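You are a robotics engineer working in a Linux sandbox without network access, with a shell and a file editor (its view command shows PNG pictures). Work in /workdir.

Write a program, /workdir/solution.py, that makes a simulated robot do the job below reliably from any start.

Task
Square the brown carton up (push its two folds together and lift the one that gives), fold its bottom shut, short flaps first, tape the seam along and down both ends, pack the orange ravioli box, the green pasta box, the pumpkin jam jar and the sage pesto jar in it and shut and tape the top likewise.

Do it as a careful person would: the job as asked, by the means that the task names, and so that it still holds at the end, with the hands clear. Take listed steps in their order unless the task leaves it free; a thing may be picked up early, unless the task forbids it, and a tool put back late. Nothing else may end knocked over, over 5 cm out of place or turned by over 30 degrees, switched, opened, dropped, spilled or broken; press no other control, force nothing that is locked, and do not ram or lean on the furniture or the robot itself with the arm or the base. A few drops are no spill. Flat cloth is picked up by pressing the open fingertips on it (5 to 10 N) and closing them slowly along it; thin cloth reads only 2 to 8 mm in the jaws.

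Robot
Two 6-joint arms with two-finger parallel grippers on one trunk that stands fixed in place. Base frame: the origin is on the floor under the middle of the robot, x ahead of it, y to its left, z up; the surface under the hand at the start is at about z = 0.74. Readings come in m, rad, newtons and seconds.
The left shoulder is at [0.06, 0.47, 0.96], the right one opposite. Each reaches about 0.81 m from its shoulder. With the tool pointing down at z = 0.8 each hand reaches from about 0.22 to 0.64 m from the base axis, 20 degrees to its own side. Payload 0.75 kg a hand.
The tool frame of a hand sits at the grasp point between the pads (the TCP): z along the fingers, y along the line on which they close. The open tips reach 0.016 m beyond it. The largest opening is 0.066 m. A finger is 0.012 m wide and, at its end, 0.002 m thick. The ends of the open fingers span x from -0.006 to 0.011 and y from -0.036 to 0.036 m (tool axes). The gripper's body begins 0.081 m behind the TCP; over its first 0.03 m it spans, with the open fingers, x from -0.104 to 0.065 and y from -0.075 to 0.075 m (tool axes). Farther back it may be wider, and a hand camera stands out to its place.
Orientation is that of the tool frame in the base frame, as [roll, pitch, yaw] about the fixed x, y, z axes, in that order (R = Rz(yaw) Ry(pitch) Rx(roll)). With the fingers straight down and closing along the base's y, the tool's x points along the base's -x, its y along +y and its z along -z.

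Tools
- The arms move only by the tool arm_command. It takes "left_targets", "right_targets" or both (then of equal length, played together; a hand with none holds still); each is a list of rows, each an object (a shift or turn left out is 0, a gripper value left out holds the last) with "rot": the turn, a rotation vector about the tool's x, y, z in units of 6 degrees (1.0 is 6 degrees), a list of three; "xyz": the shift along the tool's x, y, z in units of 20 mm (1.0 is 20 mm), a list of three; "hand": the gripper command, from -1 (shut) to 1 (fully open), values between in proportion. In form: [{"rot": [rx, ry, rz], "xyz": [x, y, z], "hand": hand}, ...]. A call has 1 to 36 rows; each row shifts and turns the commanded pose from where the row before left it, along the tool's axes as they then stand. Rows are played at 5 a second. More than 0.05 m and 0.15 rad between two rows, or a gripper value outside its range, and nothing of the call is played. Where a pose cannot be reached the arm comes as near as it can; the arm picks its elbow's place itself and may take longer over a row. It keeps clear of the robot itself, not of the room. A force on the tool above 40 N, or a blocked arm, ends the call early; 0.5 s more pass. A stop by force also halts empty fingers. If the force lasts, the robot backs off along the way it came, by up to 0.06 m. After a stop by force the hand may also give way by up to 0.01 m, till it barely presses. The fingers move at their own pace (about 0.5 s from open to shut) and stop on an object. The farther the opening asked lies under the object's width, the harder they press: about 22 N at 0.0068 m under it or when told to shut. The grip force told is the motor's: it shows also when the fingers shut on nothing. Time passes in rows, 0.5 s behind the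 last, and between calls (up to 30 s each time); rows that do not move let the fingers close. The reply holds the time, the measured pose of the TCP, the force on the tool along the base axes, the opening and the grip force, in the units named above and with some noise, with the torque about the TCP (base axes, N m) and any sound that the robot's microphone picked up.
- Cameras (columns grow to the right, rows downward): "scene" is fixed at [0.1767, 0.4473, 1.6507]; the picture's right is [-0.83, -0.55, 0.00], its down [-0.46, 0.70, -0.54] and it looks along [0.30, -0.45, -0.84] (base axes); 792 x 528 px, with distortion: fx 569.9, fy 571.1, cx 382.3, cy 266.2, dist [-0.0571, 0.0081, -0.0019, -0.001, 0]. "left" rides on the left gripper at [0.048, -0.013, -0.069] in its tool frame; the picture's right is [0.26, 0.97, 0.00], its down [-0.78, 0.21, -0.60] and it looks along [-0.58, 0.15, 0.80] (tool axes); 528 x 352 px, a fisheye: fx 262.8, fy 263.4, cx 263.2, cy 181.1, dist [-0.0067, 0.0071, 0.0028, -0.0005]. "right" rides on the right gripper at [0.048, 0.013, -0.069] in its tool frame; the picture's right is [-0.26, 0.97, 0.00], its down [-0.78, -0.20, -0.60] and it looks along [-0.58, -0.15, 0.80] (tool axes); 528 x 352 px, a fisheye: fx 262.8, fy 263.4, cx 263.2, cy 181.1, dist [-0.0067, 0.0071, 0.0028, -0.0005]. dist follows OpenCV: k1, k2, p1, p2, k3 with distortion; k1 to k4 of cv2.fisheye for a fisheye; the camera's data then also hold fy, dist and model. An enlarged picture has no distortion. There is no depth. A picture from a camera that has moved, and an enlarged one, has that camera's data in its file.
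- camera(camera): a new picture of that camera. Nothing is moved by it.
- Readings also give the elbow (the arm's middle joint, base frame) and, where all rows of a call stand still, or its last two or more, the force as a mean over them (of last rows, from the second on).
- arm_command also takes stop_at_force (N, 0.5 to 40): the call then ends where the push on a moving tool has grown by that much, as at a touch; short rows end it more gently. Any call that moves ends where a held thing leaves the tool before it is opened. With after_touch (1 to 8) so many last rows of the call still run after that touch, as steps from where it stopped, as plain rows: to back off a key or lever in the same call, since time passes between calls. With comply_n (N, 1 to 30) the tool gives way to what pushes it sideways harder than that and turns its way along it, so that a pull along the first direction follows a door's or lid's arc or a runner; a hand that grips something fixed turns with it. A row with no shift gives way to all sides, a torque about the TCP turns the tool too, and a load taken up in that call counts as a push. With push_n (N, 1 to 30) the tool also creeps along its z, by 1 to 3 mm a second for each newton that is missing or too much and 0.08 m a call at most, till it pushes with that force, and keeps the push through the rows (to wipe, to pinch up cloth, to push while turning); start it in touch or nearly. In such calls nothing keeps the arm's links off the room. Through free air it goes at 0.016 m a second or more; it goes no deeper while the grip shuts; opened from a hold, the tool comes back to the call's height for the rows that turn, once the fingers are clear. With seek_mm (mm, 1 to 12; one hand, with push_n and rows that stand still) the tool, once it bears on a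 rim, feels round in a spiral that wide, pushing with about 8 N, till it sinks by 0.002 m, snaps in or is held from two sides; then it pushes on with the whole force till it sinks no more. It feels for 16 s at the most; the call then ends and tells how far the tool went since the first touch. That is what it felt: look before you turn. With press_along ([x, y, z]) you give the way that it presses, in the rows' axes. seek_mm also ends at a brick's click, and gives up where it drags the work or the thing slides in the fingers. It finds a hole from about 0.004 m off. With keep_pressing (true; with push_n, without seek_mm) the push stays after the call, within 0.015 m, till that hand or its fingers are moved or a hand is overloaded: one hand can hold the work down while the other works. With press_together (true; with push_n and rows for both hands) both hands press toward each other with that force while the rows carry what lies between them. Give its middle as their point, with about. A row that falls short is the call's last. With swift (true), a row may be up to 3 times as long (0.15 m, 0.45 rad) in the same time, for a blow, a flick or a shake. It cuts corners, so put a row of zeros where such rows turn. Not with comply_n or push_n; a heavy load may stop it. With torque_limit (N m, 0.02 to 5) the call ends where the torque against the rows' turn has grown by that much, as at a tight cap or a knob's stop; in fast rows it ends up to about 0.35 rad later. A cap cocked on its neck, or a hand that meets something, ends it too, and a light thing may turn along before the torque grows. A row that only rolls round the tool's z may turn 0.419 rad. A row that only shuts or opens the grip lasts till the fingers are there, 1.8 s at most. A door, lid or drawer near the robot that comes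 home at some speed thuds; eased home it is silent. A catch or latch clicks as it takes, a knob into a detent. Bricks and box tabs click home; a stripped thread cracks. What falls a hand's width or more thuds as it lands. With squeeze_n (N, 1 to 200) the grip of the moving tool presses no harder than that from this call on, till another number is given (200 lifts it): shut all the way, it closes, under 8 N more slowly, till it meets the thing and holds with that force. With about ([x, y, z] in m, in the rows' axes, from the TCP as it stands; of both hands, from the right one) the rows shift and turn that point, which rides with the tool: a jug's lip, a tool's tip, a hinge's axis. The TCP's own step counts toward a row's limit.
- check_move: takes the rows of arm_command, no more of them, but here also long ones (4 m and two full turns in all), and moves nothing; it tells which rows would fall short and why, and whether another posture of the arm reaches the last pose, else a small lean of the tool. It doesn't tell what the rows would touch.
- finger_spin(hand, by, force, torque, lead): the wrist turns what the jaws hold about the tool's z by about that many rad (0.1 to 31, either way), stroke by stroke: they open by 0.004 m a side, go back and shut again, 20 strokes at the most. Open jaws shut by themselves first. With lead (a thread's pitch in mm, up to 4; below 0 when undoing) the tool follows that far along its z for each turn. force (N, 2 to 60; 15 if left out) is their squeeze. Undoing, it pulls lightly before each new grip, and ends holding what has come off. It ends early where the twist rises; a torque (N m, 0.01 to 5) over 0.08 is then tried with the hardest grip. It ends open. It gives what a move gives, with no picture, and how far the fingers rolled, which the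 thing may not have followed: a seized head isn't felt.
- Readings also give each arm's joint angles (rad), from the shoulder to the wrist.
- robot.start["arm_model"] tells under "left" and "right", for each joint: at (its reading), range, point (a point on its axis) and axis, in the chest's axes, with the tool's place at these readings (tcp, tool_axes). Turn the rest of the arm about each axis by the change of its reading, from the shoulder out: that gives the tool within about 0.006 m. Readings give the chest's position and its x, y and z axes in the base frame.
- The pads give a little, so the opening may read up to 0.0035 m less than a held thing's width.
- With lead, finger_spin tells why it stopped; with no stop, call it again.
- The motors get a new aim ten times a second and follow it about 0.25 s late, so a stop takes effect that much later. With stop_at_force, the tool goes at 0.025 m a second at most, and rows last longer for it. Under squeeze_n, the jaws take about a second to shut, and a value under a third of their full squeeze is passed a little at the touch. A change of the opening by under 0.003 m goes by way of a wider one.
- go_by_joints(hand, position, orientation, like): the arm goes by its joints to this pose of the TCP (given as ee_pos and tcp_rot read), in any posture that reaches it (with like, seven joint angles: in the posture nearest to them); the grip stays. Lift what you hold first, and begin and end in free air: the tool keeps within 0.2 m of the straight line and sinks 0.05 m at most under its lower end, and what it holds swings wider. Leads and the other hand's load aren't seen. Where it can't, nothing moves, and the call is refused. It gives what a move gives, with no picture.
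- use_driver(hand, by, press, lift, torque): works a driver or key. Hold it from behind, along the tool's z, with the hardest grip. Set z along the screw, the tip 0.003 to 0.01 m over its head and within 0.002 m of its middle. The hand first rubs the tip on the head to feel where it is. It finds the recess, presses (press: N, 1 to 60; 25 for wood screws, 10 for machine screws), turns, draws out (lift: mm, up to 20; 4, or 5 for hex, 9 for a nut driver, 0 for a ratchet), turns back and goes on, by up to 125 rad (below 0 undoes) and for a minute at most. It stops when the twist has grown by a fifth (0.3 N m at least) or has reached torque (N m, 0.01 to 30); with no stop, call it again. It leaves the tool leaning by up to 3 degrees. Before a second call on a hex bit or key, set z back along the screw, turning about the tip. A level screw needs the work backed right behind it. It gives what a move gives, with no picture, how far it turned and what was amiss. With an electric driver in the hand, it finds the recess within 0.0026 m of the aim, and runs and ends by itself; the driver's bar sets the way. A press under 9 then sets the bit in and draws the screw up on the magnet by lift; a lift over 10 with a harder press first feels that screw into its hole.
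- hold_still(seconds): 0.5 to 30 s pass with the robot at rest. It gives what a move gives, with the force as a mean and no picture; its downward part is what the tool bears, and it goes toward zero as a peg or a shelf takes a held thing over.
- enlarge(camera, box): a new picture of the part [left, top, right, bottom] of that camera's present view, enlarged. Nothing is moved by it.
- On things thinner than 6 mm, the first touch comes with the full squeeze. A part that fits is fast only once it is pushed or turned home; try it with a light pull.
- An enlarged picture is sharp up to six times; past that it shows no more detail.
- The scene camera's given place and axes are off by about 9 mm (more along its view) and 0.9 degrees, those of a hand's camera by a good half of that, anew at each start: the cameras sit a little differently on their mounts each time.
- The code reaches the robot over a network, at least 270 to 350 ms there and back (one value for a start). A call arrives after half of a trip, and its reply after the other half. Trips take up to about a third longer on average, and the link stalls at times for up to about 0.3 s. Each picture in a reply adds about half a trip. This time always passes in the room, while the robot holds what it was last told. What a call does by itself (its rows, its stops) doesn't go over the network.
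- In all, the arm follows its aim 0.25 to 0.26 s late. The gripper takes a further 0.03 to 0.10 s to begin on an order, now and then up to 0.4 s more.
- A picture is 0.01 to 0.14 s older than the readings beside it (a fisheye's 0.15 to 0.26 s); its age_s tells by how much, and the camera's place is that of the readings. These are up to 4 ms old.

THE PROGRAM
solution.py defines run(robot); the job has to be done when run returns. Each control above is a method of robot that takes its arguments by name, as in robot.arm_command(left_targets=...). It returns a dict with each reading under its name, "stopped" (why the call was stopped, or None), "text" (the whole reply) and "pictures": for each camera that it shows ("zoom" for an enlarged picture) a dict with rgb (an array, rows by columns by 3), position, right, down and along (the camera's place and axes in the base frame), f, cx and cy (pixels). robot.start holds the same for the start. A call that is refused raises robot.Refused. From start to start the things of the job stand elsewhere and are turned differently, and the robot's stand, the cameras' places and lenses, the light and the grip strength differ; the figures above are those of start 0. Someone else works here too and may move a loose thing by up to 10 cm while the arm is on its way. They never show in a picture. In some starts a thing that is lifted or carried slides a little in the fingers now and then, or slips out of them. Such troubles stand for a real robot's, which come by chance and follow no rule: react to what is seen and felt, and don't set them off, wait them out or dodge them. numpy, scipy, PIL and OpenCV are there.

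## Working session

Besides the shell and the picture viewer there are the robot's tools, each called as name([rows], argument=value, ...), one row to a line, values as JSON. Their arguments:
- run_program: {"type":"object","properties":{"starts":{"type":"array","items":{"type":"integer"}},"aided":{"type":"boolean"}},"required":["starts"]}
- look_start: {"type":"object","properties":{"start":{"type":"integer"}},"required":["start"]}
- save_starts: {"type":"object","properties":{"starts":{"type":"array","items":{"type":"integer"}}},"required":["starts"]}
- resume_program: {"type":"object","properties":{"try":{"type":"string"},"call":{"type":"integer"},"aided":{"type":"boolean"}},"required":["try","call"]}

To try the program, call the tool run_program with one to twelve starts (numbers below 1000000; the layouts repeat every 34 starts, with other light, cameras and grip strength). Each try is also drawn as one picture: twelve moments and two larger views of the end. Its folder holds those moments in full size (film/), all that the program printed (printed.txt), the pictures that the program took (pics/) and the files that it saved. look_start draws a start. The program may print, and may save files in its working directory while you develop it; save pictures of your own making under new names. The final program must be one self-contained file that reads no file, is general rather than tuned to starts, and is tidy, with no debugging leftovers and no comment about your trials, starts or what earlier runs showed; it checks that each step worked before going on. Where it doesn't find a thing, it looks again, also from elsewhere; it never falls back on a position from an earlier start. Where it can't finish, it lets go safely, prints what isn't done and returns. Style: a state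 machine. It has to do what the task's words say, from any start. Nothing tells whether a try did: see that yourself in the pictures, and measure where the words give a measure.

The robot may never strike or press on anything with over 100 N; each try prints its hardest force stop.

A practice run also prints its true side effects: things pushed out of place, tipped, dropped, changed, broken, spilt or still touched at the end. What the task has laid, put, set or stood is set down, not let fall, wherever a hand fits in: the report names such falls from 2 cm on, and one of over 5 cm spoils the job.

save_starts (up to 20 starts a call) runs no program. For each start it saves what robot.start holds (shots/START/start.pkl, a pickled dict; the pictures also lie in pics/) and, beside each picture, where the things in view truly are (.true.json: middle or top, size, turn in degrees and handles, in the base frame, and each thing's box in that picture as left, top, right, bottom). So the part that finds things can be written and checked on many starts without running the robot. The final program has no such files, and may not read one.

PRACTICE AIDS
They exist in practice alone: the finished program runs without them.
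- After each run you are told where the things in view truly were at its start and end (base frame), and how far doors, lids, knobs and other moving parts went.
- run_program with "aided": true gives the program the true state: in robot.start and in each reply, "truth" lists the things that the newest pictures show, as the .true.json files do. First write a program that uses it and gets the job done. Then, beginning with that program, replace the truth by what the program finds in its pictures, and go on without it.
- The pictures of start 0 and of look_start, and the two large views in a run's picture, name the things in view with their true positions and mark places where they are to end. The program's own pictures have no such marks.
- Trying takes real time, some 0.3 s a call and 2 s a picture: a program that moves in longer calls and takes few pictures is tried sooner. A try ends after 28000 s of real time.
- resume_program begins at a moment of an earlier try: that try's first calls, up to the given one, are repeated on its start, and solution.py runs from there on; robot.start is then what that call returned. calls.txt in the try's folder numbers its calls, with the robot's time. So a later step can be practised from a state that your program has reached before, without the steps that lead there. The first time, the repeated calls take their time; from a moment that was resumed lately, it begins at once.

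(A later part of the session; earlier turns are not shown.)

```bash
cd /workdir && cat src/c_moves.py src/d_job.py
```

```text
# ------------------------------------------------------------------------------- hands on the carton

CLEAR = 1.03                                # fingertips this high pass over everything on the table
SQUEEZE = 12
HALF = LENGTH / 2 + CARD                    # from the carton's middle to the outside of an end wall


def lifted(pair, height):
    return [aim and aim.moved(Z * height) for aim in pair]


def raised(pair, z=CLEAR):
    return [aim and aim.moved(Z * max(0, z - aim.point[2])) for aim in pair]


def samples(path, count=12):
    return [path(s) for s in np.linspace(0, 1, count + 1)]


def diagonal(angle):
    """Distance between the two folds of the flat carton when its corners have opened to an angle."""
    return np.sqrt(LENGTH ** 2 + WIDTH ** 2 + 2 * LENGTH * WIDTH * cos(angle))


def on_flat(flat, up, force=0.0):
    """A fingertip of each hand on the flat carton."""
    return [Aim(flat.point(0, along, 0.011 + up), leaning(np.sign(along) * flat.v, lean), -Z * force, 0.0)
            for along, lean in ((0.155, 25), (-0.09, 5))]


def on_folds(fold, v, angle, tilt, force):
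    """Both hands on the folds of a carton opened to an angle, its left fold lifted by a tilt."""
    slope = angle - tilt
    crease = fold - v * LENGTH
    left = crease + v * LENGTH * cos(tilt) + Z * (LENGTH * sin(tilt) + 0.011 * ramp(angle, 40, 90))
    right = at_height(crease - v * (WIDTH * cos(slope) + 0.011),
                      TABLE + CARD + WIDTH * sin(slope) - mix(0.006, 0.014, ramp(angle, 10, 60)))
    push = unit(left - right) * force
    return (Aim(left, leaning(v, np.clip(slope - 33, 19, 52)), -0.6 * push, 0.04),
            Aim(right, leaning(-v, max(15, tilt - 30)), push, 0.04))


def on_ends(place, gap=0.0, force=0.0):
    """The shut fingertips against the two end walls, on the level line through a place."""
    return [Aim(place.point(0, side * (HALF + 0.003 + gap), -0.004), leaning(side * place.v, 42),
                -side * place.v * force, 0.0) for side in (1, -1)]


def by_flap(place, tilt, slant, opening=None):
    """The right jaws across the edge of a long flap, which is level at a tilt of 0 and upright at 90."""
    axes = place.axes @ turn(Y, tilt) @ tool_axes([cos(slant), sin(slant), 0], -Y)
    return None, Aim(place.middle, axes, opening=opening)


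def on_flap(hinge, inward, angle, radius, off):
    """A point off the outer face of a flap that is folded inward from upright by an angle."""
    return hinge + radius * (Z * cos(angle) + inward * sin(angle)) + off * (Z * sin(angle) - inward * cos(angle))


def on_short_flaps(box, angle, off):
    """The open hands square the carton as they begin; they shut and turn to pass between the long flaps."""
    turned, pair = ramp(angle, 72, 92), []
    for side in (1, -1):
        axes = leaning(side * box.v, mix(35, 17, ramp(angle, 92, 145))) @ turn(Z, -90 * side * turned)
        hinge = box.point(0, side * LENGTH / 2, HEIGHT / 2 - CARD)
        point = on_flap(hinge, -side * box.v, angle, mix(0.052, 0.042, ramp(angle, 60, 130)), off)
        pair.append(Aim(point, axes, opening=0.0 if angle > 70 else OPEN))
    return pair


def on_long_flaps(box, angle, off):
    """One left fingertip on the far flap, and opposite it both right fingertips on the near one."""
    radius = mix(0.06, 0.05, ramp(angle, 30, 90))
    far = box.point(WIDTH / 2 + 0.034, mix(0.015, 0.035, ramp(angle, 60, 90)), HEIGHT / 2)
    near = box.point(-WIDTH / 2, 0.015, HEIGHT / 2)
    return (Aim(on_flap(far, -box.u, angle, radius, off), leaning(box.v, 50), opening=OPEN),
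            Aim(on_flap(near, box.u, angle, radius, off), leaning(-box.u, 43), opening=OPEN))


def astride_seam(box, angle, off, force=0.0):
    """The left fingertips on both long flaps, near the left end of the seam."""
    radius = 0.052
    point = box.point(0, 0.07, HEIGHT / 2 + radius * cos(angle) + off)
    return Aim(point, leaning(box.v, 42), -Z * force, min(OPEN, WIDTH - 2 * radius * sin(angle))), None


def beside_seam(box, off, force=0.0):
    """The shut left fingers on the far flap, leant out of the tape gun's way."""
    point = box.point(0.052, 0.02, HEIGHT / 2 + CARD + off)
    return Aim(point, leaning(turn(Z, 50) @ box.u, 50), -Z * force, 0.0), None


class Hold:
    """How the tape gun sits in the right hand: its axes and its roller's middle, in the tool's axes."""

    def __init__(self, axes, roller):
        self.axes, self.roller = axes, np.array(roller, float)

    def aim(self, box, along, up, rake, push=0.0, lift=0.0):
        """The roller over the seam, up from the carton's top; the handle is raked forward by an angle."""
        nose = -Z * cos(rake) - box.v * sin(rake)
        gun = np.column_stack([nose, np.cross(-box.u, nose), -box.u])
        point = box.point(0, along, HEIGHT / 2 + CARD + up)
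        return None, Aim(point, gun @ self.axes.T, box.v * push + Z * lift)


# ----------------------------------------------------------------------------------------- the job

ROLLER = 0.012
PINCH = HEIGHT / 2 + FLAP - 0.022           # from the carton's middle to where a flap is pinched
PIVOT = 0.036                               # from the middle of an end wall to where the carton is swung
GUN_GRIP = np.array([-0.05, -0.0167, 0])    # on the handle, in the gun's axes
GUN_ROLLER = np.array([0.1415, -0.0505, 0])


class Job:
    """The state machine. Each state is a method that returns the name of the next one."""

    def __init__(self, robot):
        self.rig = Rig(robot)
        self.left, self.right = self.rig.arms
        self.eyes = Eyes(self.rig)
        self.state = "survey"
        self.box = None

    def step(self):
        self.state = getattr(self, self.state)()

    def park(self):
        self.rig.rise(CLEAR)
        self.rig.enter([Aim([0.27, 0.42 * arm.side, 1.05], leaning(-X, 0), opening=OPEN) for arm in self.rig.arms])

    def work_place(self, z):
        return Place(at_height(self.spot, z), 45)

    # Squaring the carton up

    def survey(self):
        self.park()
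        self.flat = self.eyes.flat_carton()
        self.board = self.eyes.board()
        self.gun = None
        self.edge = self.eyes.table_edge(self.flat)
        self.spot = choose_spot(self.flat, self.board, self.edge)
        return "draw_near"

    def draw_near(self):
        """Slide the flat carton to where the left hand reaches its fold with ease."""
        rig, flat = self.rig, self.flat
        goal = choose_flat_place(rig, flat, self.board, self.edge)
        self.note("goal", goal.middle - flat.middle, goal.yaw - flat.yaw)
        if not flat.near(goal, 0.005, 1):
            above = on_flat(flat, 0.015)
            rig.enter(raised(above, 0.92), above, on_flat(goal, 0))
            rig.reach(above, pace=0.025)
            rig.go(on_flat(flat, 0), on_flat(flat, 0, 6), pace=SLOW)
            rig.insist(lambda s: on_flat(flat.toward(goal, s), 0, 6), 2, 0.01, learn=0)
            rig.go(on_flat(goal, 0.03), learn=1.0)
            self.park()
            self.flat = self.eyes.flat_carton()
            self.note("missed", self.flat.middle - goal.middle, self.flat.yaw - goal.yaw)
        return "square_up"

    def square_up(self):
        """The left hand is the stop; the right one pushes its fold toward it and lifts till the carton gives."""
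        rig, flat = self.rig, self.flat
        axes = leaning(flat.v, 19), leaning(-flat.v, 15)
        beside = [Aim(flat.point(0, side * (0.185 + gap), 0.012), hand, opening=0.04)
                  for side, gap, hand in zip((1, -1), (0.014, 0.018), axes)]
        rig.enter(raised(beside, 0.92), beside)
        rig.reach(lifted(beside, 0.02), beside, pace=0.025)
        rig.go([aim.moved(-0.012 * Z, -3 * Z) for aim in beside], pace=SLOW)
        left, right = self.left.point, self.right.point + 0.003 * Z
        rig.go((Aim(left, axes[0], -5 * Z), Aim(right + 0.001 * Z, axes[1])), pace=SLOW)
        right = right + flat.v * ((left - right) @ flat.v - 0.378)
        rig.go((None, Aim(right - 0.008 * flat.v, axes[1])), pace=SLOW, learn=1.0)
        rig.go((None, Aim(right, axes[1], 3 * flat.v)), pace=SLOW, learn=0.7)
        rig.go((Aim(left, axes[0], -9 * flat.v - 6 * Z), Aim(right, axes[1], 12 * flat.v)), pace=SLOW)
        push = np.clip(12 + 0.9 * (20 + self.right.force @ flat.v), 10, 28)
        rig.go((None, Aim(right, axes[1], push * flat.v)), pace=SLOW)
        self.note("span",push, self.left.point - left, self.right.point - right, self.left.force, self.right.force)
        span = (self.left.point - self.right.point) @ flat.v
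        right = right + flat.v * ((self.right.point - right) @ flat.v)

        def lifting(height, force=push):
            point = right + Z * height + flat.v * (span - np.sqrt(span ** 2 - height ** 2))
            return None, Aim(point, axes[1], force * unit(left - point))
        rig.go(lifting(0.03), lifting(0.06), lifting(0.09), pace=0.004)
        given = span - norm(self.left.point - self.right.point)
        self.note("given", given, self.right.point[2] - right[2], self.left.force, self.right.force)
        if given < 0.013:
            rig.go(lifting(0.05), lifting(0.005, 10), lifting(0.005, -10), pace=SLOW)
            raise Trouble("the carton did not open")
        fold = at_height(self.left.point, left[2] + 0.001)

        def opening(s):
            now = mix(42, 138, s)
            return on_folds(fold, flat.v, now, 53 * ramp(now, 50, 138), 3)
        rig.follow(lambda s: opening(0.55 * s), 0.012)
        self.note("mid")
        rig.insist(lambda s: opening(0.55 + 0.45 * s), 2, 0.012, learn=0.5)
        self.note("deep", norm(self.left.point - self.right.point))
        rig.wait(100)
        rig.insist(lambda s: on_folds(fold, flat.v, mix(138, 101, s), mix(53, 12, s), 2 * (1 - s)), 2, 0.01, learn=0.7)
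        self.note("back")
        rig.go((self.left.aim.moved(0.018 * flat.v - 0.004 * Z), None), pace=0.004)
        self.note("left off")
        rig.go((self.left.aim.moved(0.02 * flat.v + 0.03 * Z), self.right.aim.moved(-0.03 * flat.v)), pace=SLOW)
        rig.go((self.left.aim.moved(0.02 * flat.v + 0.04 * Z), self.right.aim.moved(-0.02 * flat.v + 0.04 * Z)),
               learn=1.0)
        self.box = Place(at_height(fold - flat.v * (HALF + 0.004), LYING), flat.yaw)
        return "stand_up"

    def carry(self, *stations, squeeze=SQUEEZE):
        """Take the carton between two fingertips, lead them through some places, and let it go."""
        rig, first, last = self.rig, stations[0], stations[-1]
        rig.rise(CLEAR)
        wide = on_ends(first, 0.025)
        rig.enter(raised(wide), wide, *[on_ends(place) for place in stations])
        rig.reach(wide, on_ends(first, 0.015), pace=0.025)
        rig.go(on_ends(first), on_ends(first, -0.003, squeeze), pace=SLOW)
        gap = (norm(self.left.point - self.right.point) - norm(np.subtract(*[aim.point for aim in on_ends(first)]))) / 2
        self.note("clamped", gap, self.left.force, self.right.force)
        rig.go(on_ends(first, gap, squeeze), pace=SLOW)
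        for place in stations[1:-1]:
            rig.go(on_ends(place, gap, squeeze), pace=0.012)
            self.note("carried", norm(self.left.point - self.right.point), (self.left.point + self.right.point) / 2, self.left.force, self.right.force)
        rig.go(on_ends(last, gap, squeeze), pace=SLOW)
        self.note("down", self.left.point, self.right.point)
        rig.go(on_ends(last, gap), on_ends(last, 0.022), pace=SLOW, learn=1.0)

    def stand_up(self):
        """Lift the carton by its upper bottom flap, and stand it on its top flaps."""
        rig = self.rig
        self.park()
        box, goal = self.eyes.carton(self.box), Place(at_height(self.spot - 0.03 * Y, ON_FLAPS), 15)
        top = WIDTH * sin(box.corner) + CARD
        grasp = Place(at_height(box.point(-PINCH, -WIDTH / 2 * cos(box.corner)), TABLE + top), box.yaw)
        end = Place(goal.point(WIDTH / 2, 0, PINCH), goal.yaw)

        def swung(s, slant):
            tilt = mix(15, 93, s)
            height = max(top + 0.018, 0.231 * sin(tilt - 6) + top * cos(tilt - 6) + 0.004 * s)
            place = Place(at_height(mix(grasp.middle, end.middle, s), TABLE + height), mix(box.yaw, end.yaw, ramp(s, 0.5, 1)))
            return by_flap(place, tilt, slant)
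        slant = max(range(0, 31, 6), key=lambda slant: self.right.room([swung(s, slant)[1] for s in np.linspace(0, 1, 9)]))
        before = by_flap(Place(grasp.point(-0.045, 0, 0.012), box.yaw), 15, slant, OPEN)
        rig.enter(lifted(before, 0.1), before, *samples(lambda s: swung(s, slant)))
        rig.reach(before, pace=0.025)
        rig.reach(by_flap(Place(grasp.point(up=0.004), box.yaw), 15, slant, OPEN))
        self.note("astride", slant)
        rig.go(by_flap(Place(grasp.point(0.003, 0, 0.018), box.yaw), 15, slant, 0.0), pace=0.003)
        self.pinch()
        rig.follow(lambda s: swung(0.5 * s, slant), learn=0.7)
        self.note("half", self.right.opening)
        rig.follow(lambda s: swung(0.5 + 0.5 * s, slant), learn=0.7)
        self.note("swung", self.right.opening)
        self.set_down(by_flap(end, 90, slant))
        self.box = goal
        return "line_up"

    def pinch(self):
        self.rig.grip(self.right, 0.0, 3)
        self.note("pinched", self.right.opening)

    def set_down(self, pair):
        self.rig.go(lifted(pair, -0.003), pace=SLOW)
        self.note("down")
        self.rig.grip(self.right, 0.04)
        self.rig.rise(CLEAR)

    def shift(self, goal):
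        """Move the standing carton to a goal by its near flap, unless it stands there."""
        rig = self.rig
        self.park()
        box = self.box = self.eyes.carton(self.box)
        if box.near(goal, 0.015, 6):
            return
        grasp, end = (by_flap(Place(place.point(-WIDTH / 2, 0, PINCH), place.yaw), 90, 0) for place in (box, goal))
        rig.enter((None, grasp[1].moved(0.07 * Z).opened(OPEN)), end)
        rig.reach(lifted(grasp, 0.04), grasp)
        self.pinch()
        rig.go(lifted(grasp, 0.008), lifted(end, 0.008), pace=0.01, learn=1.0)
        self.set_down(end)
        self.park()
        self.box = self.eyes.carton(goal)

    def line_up(self):
        self.shift(self.work_place(self.box.middle[2]))
        return "fold_short_flaps"

    # Shutting one end

    def fold_short_flaps(self):
        rig, box = self.rig, self.box
        deepest, seconds = (145, 35) if box.middle[2] > 0.83 else (132, 70)
        outside = on_short_flaps(box, 0, 0.028)
        rig.enter(raised(outside), outside, *samples(lambda s: on_short_flaps(box, deepest * s, 0), 36))
        rig.reach(outside, pace=0.025)
        rig.insist(lambda s: on_short_flaps(box, 70 * ramp(s, 0.2, 1), mix(0.028, 0.004, ramp(s, 0, 0.3))), 2, 0.008)
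        self.note("squared")
        rig.insist(lambda s: on_short_flaps(box, mix(70, deepest, s), 0.004), 3, 0.009)
        self.note("bent")
        rig.wait(seconds)
        rig.follow(lambda s: on_short_flaps(box, mix(deepest, 92, s), 0.004 + 0.02 * s * s), 0.012, learn=1.0)
        return "fold_long_flaps"

    def fold_long_flaps(self):
        rig = self.rig
        self.park()
        box = self.box = self.eyes.carton(self.box)
        outside = on_long_flaps(box, 0, 0.028)
        rig.enter(raised(outside), outside, *samples(lambda s: on_long_flaps(box, 90 * s, 0)))
        rig.reach(outside, pace=0.025)
        rig.insist(lambda s: on_long_flaps(box, 90 * ramp(s, 0.1, 1), mix(0.028, 0.004, ramp(s, 0, 0.25))), 6, 0.009)
        self.note("folded")
        rig.wait(8)
        rig.follow(lambda s: on_long_flaps(box, mix(90, 45, s), 0.004 + 0.025 * s * s), 0.012, learn=1.0)
        return "fetch_gun"

    def fetch_gun(self):
        rig, right = self.rig, self.right
        self.park()
        self.box = self.eyes.carton(self.box)
        gun = self.gun = self.eyes.gun()
        grip = Aim(gun.point(*GUN_GRIP) - Z * (TIP[2] + 0.001), leaning(gun.u, 0), opening=0.05)
        posture = right.postures(grip.moved(0.16 * Z))[0]
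        posture[5] = min(posture[5] % (2 * np.pi), 3.0)
        rig.swing((None, posture), (None, 0.05))
        self.gun_grip = grip = Aim(grip.point, right.aim.axes, opening=0.05)
        rig.reach((None, grip.moved(0.05 * Z)), pace=0.025)
        rig.reach((None, grip))
        rig.grip(right, 0.0, 5)
        rig.go((None, grip.moved(0.26 * Z).opened(None)), learn=1.0)
        self.note("gun up", right.opening)
        return "hold_flaps"

    def hold_flaps(self):
        rig, box = self.rig, self.box
        above = astride_seam(box, 50, 0.02)
        rig.enter(raised(above), above, astride_seam(box, 90, 0))
        rig.reach(above)
        rig.insist(lambda s: astride_seam(box, mix(50, 90, ramp(s, 0.2, 1)), mix(0.02, 0.007, ramp(s, 0, 0.3))), 3, SLOW)
        rig.go(astride_seam(box, 90, 0.007, 8), pace=SLOW)
        return "tape_start"

    def tape_start(self):
        rig, box = self.rig, self.box
        hold = self.hold = self.eyes.gun_in_hand()
        self.right.work_at(hold.roller)
        wall = -HALF - ROLLER
        rig.enter(hold.aim(box, wall - 0.06, 0.02, -15))
        hold = self.hold = self.eyes.gun_in_hand()
        self.right.work_at(hold.roller)
        rig.reach(hold.aim(box, wall - 0.03, -0.055, -20), hold.aim(box, wall - 0.015, -0.055, -20))
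        rig.go(hold.aim(box, wall, -0.055, -20), hold.aim(box, wall, -0.055, -20, 7), pace=SLOW)
        self.note("on wall")
        rig.go(hold.aim(box, wall, -0.005, -20, 7, 4), hold.aim(box, wall, 0.03, -15, 2, 6),
               hold.aim(box, wall + 0.03, 0.03, -5, 5, 4), hold.aim(box, wall + 0.03, ROLLER, -5, 4, -6), pace=SLOW)
        self.note("on top")
        rig.go(hold.aim(box, -0.05, ROLLER, 0, 6, -6), hold.aim(box, -0.01, ROLLER, 0, 6, -6),
               hold.aim(box, -0.01, ROLLER, 0, 2, -6), pace=SLOW)
        return "hold_beside"

    def hold_beside(self):
        rig, box = self.rig, self.box
        rig.go((self.left.aim.moved(0.05 * Z), None), pace=0.012, learn=1.0)
        self.note("left off")
        rig.reach(beside_seam(box, 0.05), beside_seam(box, 0.015))
        rig.go(beside_seam(box, 0.004), beside_seam(box, 0.004, 14), pace=SLOW)
        return "tape_end"

    def tape_end(self):
        rig, box, hold = self.rig, self.box, self.hold
        wall = HALF + ROLLER
        rig.go(hold.aim(box, 0.0, ROLLER, 3, 6, -6), hold.aim(box, 0.06, ROLLER, 20, 6, -6),
               hold.aim(box, 0.105, ROLLER, 42, 6, -6), pace=0.009)
        self.note("at end")
        rig.go(hold.aim(box, wall + 0.012, ROLLER, 50, 6, 0), hold.aim(box, wall + 0.012, -0.015, 52, 3, -4), pace=SLOW)
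        self.note("round")
        rig.go(hold.aim(box, wall, -0.015, 52, -6, -4), hold.aim(box, wall, -0.06, 52, -6, -6), pace=SLOW)
        self.note("down")
        return "cut"

    def cut(self):
        rig, box, hold = self.rig, self.box, self.hold
        wall = HALF + ROLLER
        for rake in (40, 28, 16):
            rig.go(hold.aim(box, wall, -0.06, rake, -6, -6), pace=SLOW)
            self.note("rake", rake)
        rig.go(hold.aim(box, wall + 0.04, -0.05, 16), pace=SLOW)
        self.note("away")
        return "return_gun"


def outline(place, half_u, half_v):
    return np.array([place.point(a * half_u, b * half_v) for a, b in ((1, 1), (-1, 1), (-1, -1), (1, -1))])


def gap_between(one, other):
    """Width of the widest strip along a side that parts two rectangles; below zero where they overlap."""
    normals = [unit(level(corners[0] - corners[k])) for corners in (one, other) for k in (1, 3)]
    return max(max((one @ n).min() - (other @ n).max(), (other @ n).min() - (one @ n).max()) for n in normals)


def choose_spot(flat, board, edge):
    """Where to work on the standing carton: off the board, on the table, and in reach of both hands."""
    def cost(spot):
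        gap = gap_between(outline(Place(spot, 45), WIDTH / 2 + CARD, HALF), outline(board, 0.1, 0.15))
        return (norm(spot - [min(0.38, flat.middle[0] + 0.01), -0.13, TABLE]) + 10 * max(0, 0.02 - gap)
                + 5 * max(0, edge + 0.085 - spot[0]) + 3 * max(0, norm(spot[:2] - [0.06, 0.47]) - 0.7))
    return min((np.array([x, y, TABLE]) for x in np.arange(0.31, 0.415, 0.01) for y in np.arange(-0.2, -0.1, 0.01)),
               key=cost)


def choose_flat_place(rig, flat, board, edge):
    """The nearest place for the flat carton at which both hands get at its folds with ease."""
    def cost(place):
        gap = gap_between(outline(place, 0.126, 0.185), outline(board, 0.1, 0.15))
        room = gap_between(outline(Place(place.point(0, 0.185), place.yaw), 0.02, 0.02), outline(board, 0.1, 0.15))
        left = rig.left.stretch(Aim(place.point(0, 0.2), leaning(place.v, 19)))
        right = rig.right.stretch(Aim(place.point(0, -0.2), leaning(-place.v, 15)))
        return (norm(place.middle - flat.middle) + 0.003 * abs(place.yaw - flat.yaw) + 5 * max(0, left - 0.55)
                + 2 * max(0, 0.25 - right) + 0.015 * max(0, place.yaw - 18) + 6 * max(0, 0.02 - gap, 0.015 - room)
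                + 3 * max(0, edge + 0.07 - place.middle[0]))
    others = [Place(flat.middle + [x, y, 0], flat.yaw + yaw) for x in np.arange(-0.09, 0.001, 0.015)
              for y in np.arange(-0.03, 0.061, 0.015) for yaw in range(-12, 31, 6)]
    best = min(others, key=cost)
    return best if cost(best) < cost(flat) - 0.05 else flat
```

```bash
cd /workdir && cat dev/aid.py dev/truth_eyes.py dev/fake.py dev/fake_eyes.py mk o dev/pics.py dev/log.py
```

```text
# ---- development only
import pickle, base64
np.set_printoptions(precision=3, suppress=True, linewidth=200)
import builtins
def print(*a):
    with open('out.txt','a') as f: builtins.print(*a,file=f)
LOG=[]; SNAP=[]; TRUTH={}; SEEN={}; COUNT=[0]
def mm(p): return (np.array(p)*1000).round().astype(int)
def pack(o):
    if isinstance(o,(Place,Aim,Hold)) or type(o).__name__ in globals().get('PLAIN',()): return {'__c':type(o).__name__,**{k:pack(v) for k,v in vars(o).items()}}
    if isinstance(o,dict): return {k:pack(v) for k,v in o.items()}
    if isinstance(o,(list,tuple)): return type(o)(pack(v) for v in o)
    return o
def unpack(o):
    if isinstance(o,dict) and '__c' in o:
        x=object.__new__(globals()[o['__c']]); vars(x).update({k:unpack(v) for k,v in o.items() if k!='__c'}); return x
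    if isinstance(o,dict): return {k:unpack(v) for k,v in o.items()}
    if isinstance(o,(list,tuple)): return type(o)(unpack(v) for v in o)
    return o
def memory(job):
    own=lambda o:pack({k:v for k,v in vars(o).items() if not isinstance(v,(Rig,Arm,Eyes)) and k!='robot'})
    return pickle.dumps({'job':own(job),'eyes':own(job.eyes),'left':own(job.left),'right':own(job.right),'n':COUNT[0],'seen':SEEN})
_call=Rig.call
def call(self,control,**k):
    r=_call(self,control,**k); COUNT[0]+=1
    if 'truth' in r and r.get('pictures'): TRUTH.clear(); TRUTH.update({t['name']:t for t in r['truth']}); SEEN.update(TRUTH)
    LOG.append((COUNT[0],control,{a:b for a,b in k.items() if not a.endswith('targets')},{a:b for a,b in r.items() if a!='pictures'},{a.name:(a.aim.point,a.point,a.sag) for a in self.arms}))
    odd=[l[:140] for l in r['text'].split('\n') if l and not l.startswith(('left_','right_','chest','clock','stopped: None','stopped: no','stops so far','pic','left joints','right joints'))]
    if control in('arm_command','go_by_joints') and (odd or r['stopped']): print('  !',COUNT[0],[o for o in odd if not o.startswith('stopped')],(r['stopped'] or '')[:90])
    if 'clock' in r: self.clock=r['clock']
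    return r
Rig.call=call
def true_box():
    T=TRUTH; g=lambda k:T.get('brown carton'+k); W=[np.array(g(k)['centre']) if g(k) else None for k in('',' back wall',' left wall',' right wall')]
    if all(w is None for w in W): return None
    if g('') and g('')['tilt']<30 or g('') and g('')['tilt']>150: v=turn(Z,g('')['yaw'])@-X
    elif W[2] is not None and W[3] is not None: v=unit(level(W[2]-W[3]))
    elif g(''): v=turn(Z,g('')['yaw'])@-X
    else:
        k=[k for k in(' back wall',' left wall',' right wall') if g(k)][0]; v=unit(level(np.array(g(k)['centre'])-g(k)['pivot'])+1e-9)
        if k!=' back wall': v=np.cross(Z,v)
    if v@[-0.4,0.9,0]<0: v=-v
    if W[2] is not None and W[3] is not None: c=(W[2]+W[3])/2
    elif W[0] is not None and W[1] is not None: c=(W[0]+W[1])/2
    else: return None
    return Place(c,heading(v)-90)
def status():
    s=''.join(f" {''.join(w[0] for w in n.split()[2:])}={x['now']:.0f}" for n,x in sorted(TRUTH.items()) if 'now' in x and (abs(x['now'])>1.5) and 'back wall' not in n and 'right wall' not in n)
    b=true_box(); k=TRUTH.get('brown carton',{})
    return s+(f" | {mm(b.middle)} {b.yaw:.0f}" if b else ' | ?')+f" t{k.get('tilt')}"
def note(self,tag,*v):
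    if tag not in globals().get('QUIET',()) and self.state in globals().get('WATCH',(self.state,)):
        self.rig.call('camera',camera='scene')
        print(f"[{COUNT[0]}] {tag}",*[mm(x) if np.abs(x).max()<2 else np.round(x) for x in v],status(),'e',*[mm(a.point-a.aim.point) for a in self.rig.arms],gunline(self))
def gunline(self):
    if self.right.work is TIP or np.allclose(self.right.work,TIP) or 'red tape gun' not in TRUTH: return ''
    h=true_hold(self.right); b=true_box() or self.box; r=self.right.tcp+self.right.axes@h.roller
    return f"roller {mm(b.local(r)-Z*0.054)} slip {mm(h.roller-self.right.work)}"
def true_hold(arm):
    g=TRUTH['red tape gun']; p,R=arm.tcp,arm.axes; c=R.T@(np.array(g['centre'])-p); hd=R.T@(np.array(g['handles'][0])-p); d=unit(c-hd)
    G=turn(Z,180)@rotation(Y*np.arctan2(d[2],d[0]))@np.diag([-1.,1,-1]); G=G@rotation(Z*(np.arcsin(d@G[:,1])-np.arctan2(0.0167,0.0893)))
    return Hold(G,(c+hd)/2+G@(GUN_ROLLER-[-0.0446,-0.0083,0]))
Job.note=note
def run(robot):
    job=Job(robot); SEEN.update({t['name']:t for t in robot.start.get('truth',[])}); job.rig.clock=robot.start['clock']
    if 'RESUME' in globals():
        m=pickle.loads(base64.b64decode(RESUME)); COUNT[0]=m['n']; SEEN.update(m['seen'])
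        for k,o in(('job',job),('eyes',job.eyes),('left',job.left),('right',job.right)): vars(o).update(unpack(m[k]))
    if 'JUMP' in globals(): job.state=JUMP
    try:
        while job.state and not (job.state==globals().get('STOP') and SNAP):
            SNAP.append((COUNT[0],job.state,memory(job))); was=job.state; job.step()
            print(f'== {was} done [{COUNT[0]}] {job.rig.clock:.0f}s',status())
        SNAP.append((COUNT[0],job.state,memory(job)))
    except Trouble as t: print('TROUBLE',t)
    finally: pickle.dump({'log':LOG,'snap':SNAP},open('log.pkl','wb'))


class Eyes:
    def __init__(self, rig): self.rig=rig
    def snap(self,c='scene'): self.rig.call('camera',camera=c)
    def flat_carton(self):
        self.snap(); t=SEEN['brown carton']; p=Place(at_height(t['centre'],TABLE),t['yaw']+90); return Place(p.point(0,-0.075),p.yaw)
    def board(self):
        t=SEEN['gift board']; return Place(at_height(t['centre'],TABLE),t['yaw'])
    def table_edge(self,flat): return min(0.31,flat.middle[0]-0.15)
    def carton(self,guess):
        self.snap(); b=true_box()
        if b is None: print('carton unseen'); guess.corner=corner(); return guess
        print('   carton',mm(b.middle),round(b.yaw),'off',mm(b.middle-guess.middle),round(b.yaw-guess.yaw),status())
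        b=Place(at_height(b.middle,guess.middle[2]),b.yaw); b.corner=corner(); return b
    def gun(self):
        self.snap('right'); t=SEEN['red tape gun']; return Place(t['centre'],t['yaw'])
    def gun_in_hand(self):
        for c in('scene','right','left'):
            self.snap(c)
            if 'red tape gun' in TRUTH: h=true_hold(self.rig.right); print('   hold',mm(h.roller)); return h
        print('gun unseen'); return Hold(turn(Z,180)@turn(Y,47)@np.diag([-1.,1,-1]),[0.137,0.044,0.135])


def corner():
    for T in(TRUTH,SEEN):
        for k in('left','right'):
            if f'brown carton {k} wall' in T: return T[f'brown carton {k} wall']['now']
    return 85
# dry run of solution.py against a kinematic stand-in: fake.py START... | fake.py -r
import sys,glob,pickle,runpy,os,json,io,contextlib,numpy as np
sys.path.insert(0,'/workdir/dev'); import lib0 as L
from scipy.spatial.transform import Rotation as Rot
class Fake:
    class Refused(Exception): pass
    def __init__(s,a):
        log=[]
        if a=='-r':
            run,n=open('/workdir/tmp/resume').read().split(); log=[e for e in pickle.load(open(f'/workdir/{run}/log.pkl','rb'))['log'] if e[0]<=int(n)]; a=run.split('start')[-1]
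        s.st=st=int(a); s.start=pickle.load(open(f'/workdir/shots/{st%34}/start.pkl','rb')); s.pics=dict(s.start['pictures']); s.T={}
        for f in glob.glob(f'/workdir/shots/{st%34}/pics/*.true.json'): s.T.update({t['name']:t for t in json.load(open(f))['things']})
        for e in log: s.start.update(e[3]); s.T.update({t['name']:t for t in e[3].get('truth',[])})
        s.start['truth']=list(s.T.values()); s.r=dict(s.start); s.clock=0; s.n=0; s.said=set()
        s.P={h:(np.array(s.r[h+'_ee_pos']),Rot.from_euler('xyz',s.r[h+'_tcp_rot']).as_matrix()) for h in L.SIDES}
        s.q={h:np.array(s.r[h+'_joint angles'])[[0,1,3,4,5,6]] for h in L.SIDES}
    def reply(s,dt=0.4,**k):
        s.clock+=dt; r=dict(s.r,text='',stopped=None,clock=s.clock,pictures={}); r.update(k)
        for h in L.SIDES:
            r[h+'_ee_pos']=s.P[h][0].tolist(); r[h+'_tcp_rot']=Rot.from_matrix(s.P[h][1]).as_euler('xyz').tolist(); q=s.q[h].tolist(); r[h+'_joint angles']=q[:2]+[0]+q[2:]
        return r
    def say(s,key,*t):
        if key not in s.said: s.said.add(key); print('FAKE',s.st,*key,*t,file=sys.__stdout__)
    def arm_command(s,**k):
        s.n+=1; st=sys._getframe(1)
        while st and st.f_code.co_name!='step': st=st.f_back
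        st=st.f_locals['self'].state if st else ''
        for i in range(36):
          for h in L.SIDES:
            rows=k.get(h+'_targets',[])
            if i<len(rows):
                row=rows[i]; d=np.array(row['xyz'])*0.02; w=np.radians(6)*np.array(row['rot']); p,R=s.P[h]
                if np.linalg.norm(d)>0.05 or np.linalg.norm(w)>0.15: s.say((st,h,'step'),d,w)
                s.P[h]=(p+R@d,R@L.rmat(w)); q=L.ik(h,*s.P[h],near=s.q[h])
                if L.reach(h,*s.P[h])>0.592: s.say((st,h,'reach'),round(L.reach(h,*s.P[h]),3),(s.P[h][0]*1000).round())
                if q is not None:
                    if L.margin(q)<0.03: s.say((st,h,'limit'),q.round(2))
                    if np.abs(q-s.q[h]).max()>0.6: s.say((st,h,'jump'),s.q[h].round(2),q.round(2))
                    s.q[h]=q
        return s.reply(0.85+0.2*max(len(k.get(h+'_targets',[])) for h in L.SIDES))
    def go_by_joints(s,hand,position,orientation,like):
        s.P[hand]=(np.array(position),Rot.from_euler('xyz',orientation).as_matrix()); s.q[hand]=np.delete(like,2); s.say((hand,'flip',s.n),s.q[hand].round(2)); return s.reply(4)
    def camera(s,camera): return s.reply(pictures={camera:s.pics[camera]})
    def enlarge(s,camera,box): return s.reply(pictures={'zoom':s.pics[camera]})
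    def hold_still(s,seconds): return s.reply(seconds)
os.chdir('/workdir/tmp')
for a in sys.argv[1:]:
    F=Fake(a); G=runpy.run_path('/workdir/solution.py')['run'].__globals__ if 0 else {}
    exec(compile(open('/workdir/solution.py').read().replace('raise Trouble(','str('),'solution.py','exec'),G); exec(open('/workdir/dev/fake_eyes.py').read(),G); G['FAKE']=F
    with contextlib.redirect_stdout(io.StringIO()) as o: G['run'](F)
    print('FAKE',a,'done',round(F.clock),'s',F.n,'calls',open('out.txt').read().strip().split('\n')[-1][:60])
Job.note=lambda *a:None
def _flat(self,*a):
    import sys; g=sys._getframe(1).f_locals.get('goal')
    if g: return g
    t=FAKE.T.get('brown carton',{'centre':[.45,-.13,0],'yaw':-90}); p=Place(at_height(t['centre'],TABLE),t['yaw']+90); return Place(p.point(0,-0.075),p.yaw)
def _board(self): t=FAKE.T.get('gift board',{'centre':[.5,.22,0],'yaw':0}); return Place(at_height(t['centre'],TABLE),t['yaw'])
Eyes.flat_carton=_flat; Eyes.board=_board; Eyes.carton=lambda self,g,*a,**k:(setattr(g,"corner",85),g)[1]
Eyes.gun=lambda self:Place([0.45,-0.48,0.769],12)
Eyes.gun_in_hand=lambda self,*a:Hold(turn(Z,180)@turn(Y,47)@np.diag([-1.,1,-1]),[0.137,0.044,0.135])
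Eyes.table_edge=lambda self,flat:min(0.31,flat.middle[0]-0.15)
#!/usr/bin/env python3
# mk [-r RUN STATE[:k]] [-s STOP] [-j JUMP] [-w watch,states] [-t] extra files...
import sys,glob,pickle,py_compile,os,base64
os.chdir('/workdir'); a=sys.argv[1:]; head=''; eyes='src/b_eyes.py'
while a and a[0].startswith('-'):
    o=a.pop(0)
    if o=='-r':
        run=sorted(glob.glob(f'runs/{a.pop(0)}*'))[-1]; name,_,k=a.pop(0).partition(':')
        n,st,m=[s for s in pickle.load(open(run+'/log.pkl','rb'))['snap'] if s[1]==name][int(k or 0)]
        head+=f'RESUME={base64.b64encode(m)!r}\n'; print('resume',run,'call',n); open('tmp/resume','w').write(f'{run} {n}')
    if o=='-s': head+=f'STOP={a.pop(0)!r}\n'
    if o=='-j': head+=f'JUMP={a.pop(0)!r}\n'
    if o=='-w': head+=f'WATCH={a.pop(0).split(",")!r}\n'
    if o=='-t': eyes='dev/truth_eyes.py'
open('solution.py','w').write(''.join(open(f).read() for f in['src/a_base.py',eyes,'src/c_moves.py','src/d_job.py','dev/aid.py']+a)+head)
py_compile.compile('solution.py',doraise=True)
#!/bin/bash
# o RUN [from-pattern] [lines]
for d in runs/$1*; do echo "--- $d"; tr -s ' ' < $d/out.txt | sed 's/\[ /[/g; s/\. / /g; s/\.\]/]/g' | awk -v p="${2:-.}" '$0~p{f=1} f' | grep -v "survey done\|draw_near done\|goal .0 0 0" | cut -c1-${4:-150} | head -${3:-30}; done
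# pics.py RUN cols width crop(l,t,r,b or -) calls... : pictures of those calls -> tmp/a.png
import sys,glob,pickle
from PIL import Image,ImageDraw
run=sorted(glob.glob(f'/workdir/runs/{sys.argv[1]}*'))[-1]; cols=int(sys.argv[2]); w=int(sys.argv[3]); crop=None if sys.argv[4]=='-' else tuple(map(int,sys.argv[4].split(',')))
calls=[e[0] for e in pickle.load(open(run+'/log.pkl','rb'))['log'] if e[1] in('camera','enlarge')]
fs=sorted(f for f in glob.glob(run+'/pics/*.png') if not f.split('/')[-1].startswith('000')); M=dict(zip(calls[::-1],fs[::-1]))
ims=[]
for a in sys.argv[5:]:
    for n in ([k for k in calls if int(a.split('-')[0])<=k<=int(a.split('-')[1])] if '-' in a else [int(a)]):
        im=Image.open(M[n]).convert('RGB')
        if crop and 'scene' in M[n]: im=im.crop(crop)
        im=im.resize((w,int(w*im.height/im.width)),Image.LANCZOS); ImageDraw.Draw(im).text((2,2),str(n),fill=(0,255,0),font_size=16); ims.append(im)
h=max(i.height for i in ims); W=Image.new('RGB',(cols*w,h*((len(ims)+cols-1)//cols)))
for j,im in enumerate(ims): W.paste(im,((j%cols)*w,(j//cols)*h))
W.save('/workdir/tmp/a.png')
# log.py RUNDIR from to : calls with tips, forces, stretch
import sys,glob,pickle,numpy as np
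from scipy.spatial.transform import Rotation as R
run=sorted(glob.glob(f'/workdir/runs/{sys.argv[1]}*'))[-1]; a,b=map(int,sys.argv[2:4]); hs=sys.argv[4:] or ['left','right']
for n,c,k,r,A in pickle.load(open(run+'/log.pkl','rb'))['log']:
    if a<=n<=b and c not in('camera','enlarge'):
        s=f'{n}'
        for h in hs:
            p=np.array(r[h+'_ee_pos']); M=R.from_euler('xyz',r[h+'_tcp_rot']).as_matrix(); w=p-0.1997*M[:,2]-[0.06,0.47 if h=='left' else -0.47,0.96]
            s+=f" | {(A[h][1]*1000).round().astype(int)} e{((A[h][1]-A[h][0])*1000).round().astype(int)} F{np.round(r[h+'_force']).astype(int)} s{np.linalg.norm(w)*1000:.0f}"
        print(' '.join(s.split()),(r['stopped'] or '')[:70])
```

View /workdir/start0/pics/000_scene.png

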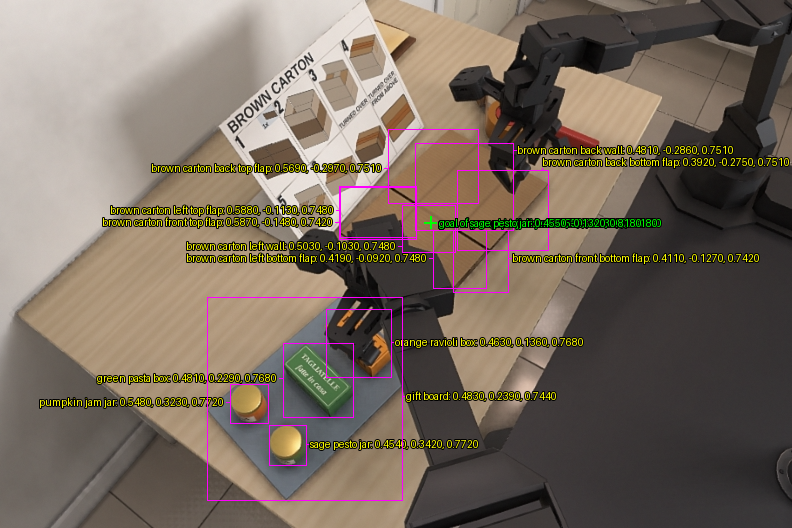

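```bash
cd /workdir && ls runs | tail -20 && ./o 040 . 60 170 | head -90
```

```text
034_start14
035_start14
036_start0
036_start1
036_start14
036_start24
036_start30
037_start0
037_start14
037_start24
037_start30
038_start14
039_start14
039_start23
039_start24
039_start30
040_start14
040_start23
040_start24
040_start30
--- runs/040_start14
[15] span 19.0 [3 1 0] [-4 0 1] [-2 11 3] [2 -20 -3] lw=2 | [390 -90 747] 16 t0 e [3 1 0] [-4 0 1] 
[17] given 20 89 [-3 6 -2] [1 -4 -6] lw=37 | [387 -78 793] 16 t1 e [3 -1 1] [-10 16 -1] 
[19] mid lw=93 | [388 -61 867] 15 t31 e [3 1 -2] [4 0 3] 
[22] deep 165 lw=133 | [390 -70 912] 10 t59 e [0 0 2] [2 0 3] 
[29] back lw=96 | [377 -24 845] 15 t15 e [3 3 0] [3 -3 5] 
[31] left off lw=81 | [376 -20 817] 15 t0 e [0 -1 1] [3 -2 5] 
== square_up done [33] 154s lw=81 | [376 -20 817] 15 t0
 carton [380 -34 814] 14 off [10 -10 -4] -4 lw=70 | [380 -34 814] 14 t0
[43] astride 12 lw=70 | [379 -33 814] 14 t0 e [-2 -2 5] [1 1 0] 
[46] pinched 3 bbf=-7 ftf=2 lw=74 | [378 -32 830] 13 t7 e [-2 -2 6] [-2 2 0] 
[48] half 3 bbf=-3 ftf=2 lw=70 | [351 -70 893] 10 t55 e [-2 -2 6] [-4 0 -2] 
[50] swung 3 bbf=-3 lw=79 | [361 -121 906] 9 t95 e [-2 -2 6] [-1 -1 -2] 
[52] down bbf=-2 lw=79 | [365 -118 882] 9 t93 e [-2 -2 6] [1 1 -7] 
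== stand_up done [54] 192s bbf=-2 lw=79 | [365 -118 882] 9 t93
 carton [356 -106 866] 7 off [-24 54 1] -8 | [356 -106 866] 7 t90
[60] pinched 2 fbf=3 lw=82 | [354 -109 866] 2 t90 e [-1 2 7] [-1 1 -2] 
[63] down btf=2 fbf=4 lw=80 | [374 -134 870] 37 t90 e [-1 2 7] [-1 2 4] 
 carton [372 -132 866] 38 off [-8 -2 1] -7 lw=80 | [372 -132 866] 38 t90
== line_up done [67] 218s lw=80 | [372 -132 866] 38 t90
[72] squared bbf=-20 fbf=-19 lbf=32 lw=55 rbf=34 | [340 -164 866] 68 t90 e [0 -3 18] [9 -4 14] 
 ! 73 [] stopped in row 36 (left hand): the arm was blocked; the commanded pose is now the measured
[74] bent bbf=-30 btf=5 fbf=-6 lbf=11 lw=46 rbf=38 | [345 -154 866] 78 t90 e [0 0 0] [0 0 0] 
== fold_short_flaps done [77] 277s bbf=-30 btf=5 fbf=-6 lbf=11 lw=46 rbf=38 | [345 -154 866] 78 t90
 carton [332 -107 865] 71 off [-40 25 0] 33 bbf=-13 fbf=-4 lbf=10 lw=68 rbf=15 | [332 -107 865] 71 t91
 ! 89 [] stopped in row 3 (left hand): the force on the tool passed its limit at 40 N (the readings
[90] folded bbf=47 btf=16 fbf=-3 ftf=-3 lbf=5 lw=33 rbf=-40 rtf=-12 | [343 -68 864] -264 t92 e [0 0 0] [0 0 0] 
== fold_long_flaps done [92] 310s bbf=47 btf=16 fbf=-3 ftf=-3 lbf=5 lw=33 rbf=-40 rtf=-12 | [343 -68 864] -264 t92
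 carton [353 -130 866] 73 off [20 -23 1] 2 bbf=24 fbf=-3 lbf=4 lw=64 rbf=-19 | [353 -130 866] 73 t91
[102] gun up 22 bbf=24 fbf=-3 lbf=4 lw=64 rbf=-19 rtf=-12 | [353 -130 866] 73 t91 e [3 2 7] [1 -7 -6] 
== fetch_gun done [102] 331s bbf=24 fbf=-3 lbf=4 lw=64 rbf=-19 rtf=-12 | [353 -130 866] 73 t91
 ! 107 [] stopped in row 3 (left hand): the force on the tool passed its limit at 42 N (the readings
 ! 108 [] stopped in row 4 (left hand): the force on the tool passed its limit at 40 N (the readings
== hold_flaps done [108] 343s bbf=24 fbf=-3 lbf=4 lw=64 rbf=-19 rtf=-12 | [353 -130 866] 73 t91
 hold [153 45 124]
 hold [142 57 125]
[116] on wall bbf=24 fbf=-6 lbf=8 lw=59 rbf=-19 | [342 -91 866] -269 t91 e [0 0 0] [-25 9 7] roller [-65 -106 -48] slip [-2 1 0]
[118] on top bbf=24 fbf=-6 lbf=8 lw=59 rbf=-17 | [334 -88 870] -269 t92 e [0 0 0] [-19 2 4] roller [-69 -90 9] slip [3 0 1]
== tape_start done [119] 369s bbf=24 fbf=-6 lbf=8 lw=59 rbf=-17 | [334 -88 870] -269 t92
[121] left off bbf=24 fbf=-6 lbf=8 lw=66 rbf=-15 | [286 -48 876] -251 t88 e [-11 -3 -43] [-7 0 10] roller [-103 -55 3] slip [1 -13 15]
== hold_beside done [124] 378s bbf=24 fbf=-6 lbf=8 lw=66 rbf=-15 | [286 -48 876] -251 t88
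[126] at end bbf=62 btf=28 lbf=8 lw=65 rbf=-34 rtf=-17 | [275 -26 862] -65 t95 e [-8 11 -20] [-21 24 15] roller [114 -85 43] slip [67 -43 -47]
[128] round bbf=62 btf=29 lbf=7 lw=65 rbf=-34 rtf=-17 | [275 -26 861] -65 t95 e [-8 11 -20] [-14 24 26] roller [120 -122 61] slip [79 -67 -75]
[130] down bbf=62 btf=29 lbf=7 lw=65 rbf=-34 rtf=-17 | [275 -26 861] -65 t95 e [-8 11 -20] [9 11 42] roller [158 -135 64] slip [83 -81 -116]
== tape_end done [130] 389s bbf=62 btf=29 lbf=7 lw=65 rbf=-34 rtf=-17 | [275 -26 861] -65 t95
[132] rake 40 bbf=62 btf=29 lbf=7 lw=65 rbf=-34 rtf=-17 | [275 -26 861] -65 t95 e [-8 11 -20] [7 5 29] roller [166 -151 40] slip [80 -66 -132]
[134] rake 28 bbf=62 btf=29 lbf=7 lw=65 rbf=-34 rtf=-17 | [276 -26 861] -65 t95 e [-8 11 -20] [11 -4 22] roller [147 -182 22] slip [66 -14 -150]
[136] rake 16 bbf=63 fbf=-3 lbf=7 lw=66 rbf=-34 rtf=-17 | [275 -26 861] -65 t95 e [-8 11 -20] [13 -6 18] roller [149 -168 15] slip [64 -6 -140]
[138] away bbf=63 btf=29 lbf=6 lw=65 rbf=-34 rtf=-17 | [276 -26 861] -65 t95 e [-8 11 -21] [10 8 29] roller [123 -192 38] slip [66 -18 -148]
== cut done [138] 401s bbf=63 btf=29 lbf=6 lw=65 rbf=-34 rtf=-17 | [276 -26 861] -65 t95
--- runs/040_start23
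[4] goal [-30 30 0] 0 lw=2 | [355 -335 746] 18 t0 e [-1 0 2] [-2 -1 0] 
[15] missed [5 3 0] 0 lw=2 | [329 -302 746] 18 t0 e [-3 0 3] [0 0 2] 
[24] span 10.0 [0 1 0] [-3 -5 3] [-6 17 11] [8 -21 -2] lw=3 | [327 -294 748] 17 t0 e [0 1 0] [-3 -5 3] 
[26] given 8 90 [-4 13 -0] [3 -7 -6] lbf=2 lw=25 | [328 -289 792] 18 t5 e [2 -4 1] [-6 2 0] 
TROUBLE the carton did not open
--- runs/040_start24
[4] goal [0 -15 0] -12.0 | [490 -199 746] 30 t0 e [-2 1 7] [0 1 -3] 
[16] missed [3 3 0] 2.0 | [494 -211 746] 20 t0 e [-4 -3 0] [-5 -1 0] 
[27] span 20.0 [6 -3 5] [-12 11 -1] [-4 10 2] [15 -12 -7] lw=2 | [485 -190 747] 17 t0 e [6 -3 5] [-12 11 -1] 
[29] given 8 90 [-2 9 4] [3 -16 -1] lw=2 | [482 -179 793] 17 t15 e [9 -2 7] [-8 4 0] 
TROUBLE the carton did not open
--- runs/040_start30
[16] missed [-23 12 0] -8.0 | [389 -154 746] -18 t0 e [-1 -1 5] [0 -3 -1] 
[27] span 18.0 [4 0 0] [5 5 1] [-6 19 5] [-9 -15 4] lw=2 | [396 -140 747] -18 t0 e [4 0 0] [5 5 1] 
[29] given 17 92 [-2 10 4] [-1 -4 -8] lw=36 | [396 -133 790] -17 t1 e [-1 -5 0] [13 9 2] 
[31] mid lw=90 | [405 -115 864] -18 t30 e [7 4 -4] [7 -3 3] 
[34] deep 161 lw=135 | [398 -124 910] -16 t60 e [1 1 -2] [7 1 8] 
[41] back lw=94 | [421 -66 847] -20 t16 e [18 21 -2] [6 6 10] 
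[43] left off lw=95 | [418 -66 846] -18 t15 e [6 3 -1] [6 6 10] 
== square_up done [45] 173s lw=95 | [418 -66 846] -18 t15
 carton [417 -53 817] -19 off [1 29 -1] -1 | [417 -53 817] -19 t0
[56] astride 30 lw=78 | [416 -54 817] -19 t0 e [-5 1 2] [1 -1 -4] 
[59] pinched 3 bbf=-6 lw=78 | [410 -50 825] -20 t5 e [-5 1 1] [-2 0 2] 
[61] half 3 lw=78 | [388 -75 892] -19 t52 e [-5 1 1] [-2 2 4] 
[63] swung 3 bbf=-2 lw=78 | [372 -149 891] 17 t91 e [-6 2 1] [-1 0 6] 
[65] down lw=78 | [376 -148 866] 17 t90 e [-6 1 1] [1 1 0] 
== stand_up done [67] 209s lw=78 | [376 -148 866] 17 t90
 carton [376 -148 866] 17 off [-4 11 1] 2 | [376 -148 866] 17 t90
[73] pinched 3 lw=78 | [376 -149 866] 17 t90 e [-5 3 1] [-1 0 -2] 
[76] down lw=79 | [380 -129 866] 46 t90 e [-5 3 1] [2 2 1] 
 carton [380 -128 866] 45 off [-1 1 1] 0 lw=79 | [380 -128 866] 45 t90
== line_up done [80] 234s lw=79 | [380 -128 866] 45 t90
[87] squared bbf=-19 fbf=-14 lbf=47 lw=74 rbf=53 | [378 -143 866] 61 t90 e [-2 -6 19] [4 -5 16] 
 ! 88 [] stopped in row 34 (right hand): the force on the tool passed its limit at 40 N (the readin
[89] bent bbf=-32 btf=-4 fbf=-32 lbf=57 lw=66 rbf=56 | [384 -143 866] 76 t90 e [0 0 0] [0 0 0] 
 ! 92 [] stopped in row 3 (right hand): the force on the tool passed its limit at 54 N (the reading
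== fold_short_flaps done [92] 293s bbf=-32 btf=-4 fbf=-32 lbf=57 lw=66 rbf=56 | [384 -143 866] 76 t90
 carton [385 -140 866] 69 off [6 -11 1] 24 bbf=-16 fbf=-16 lbf=31 lw=65 rbf=31 | [385 -140 866] 69 t90
 ! 100 [] stopped in row 3 (left hand): the force on the tool passed its limit at 40 N (the readings
```

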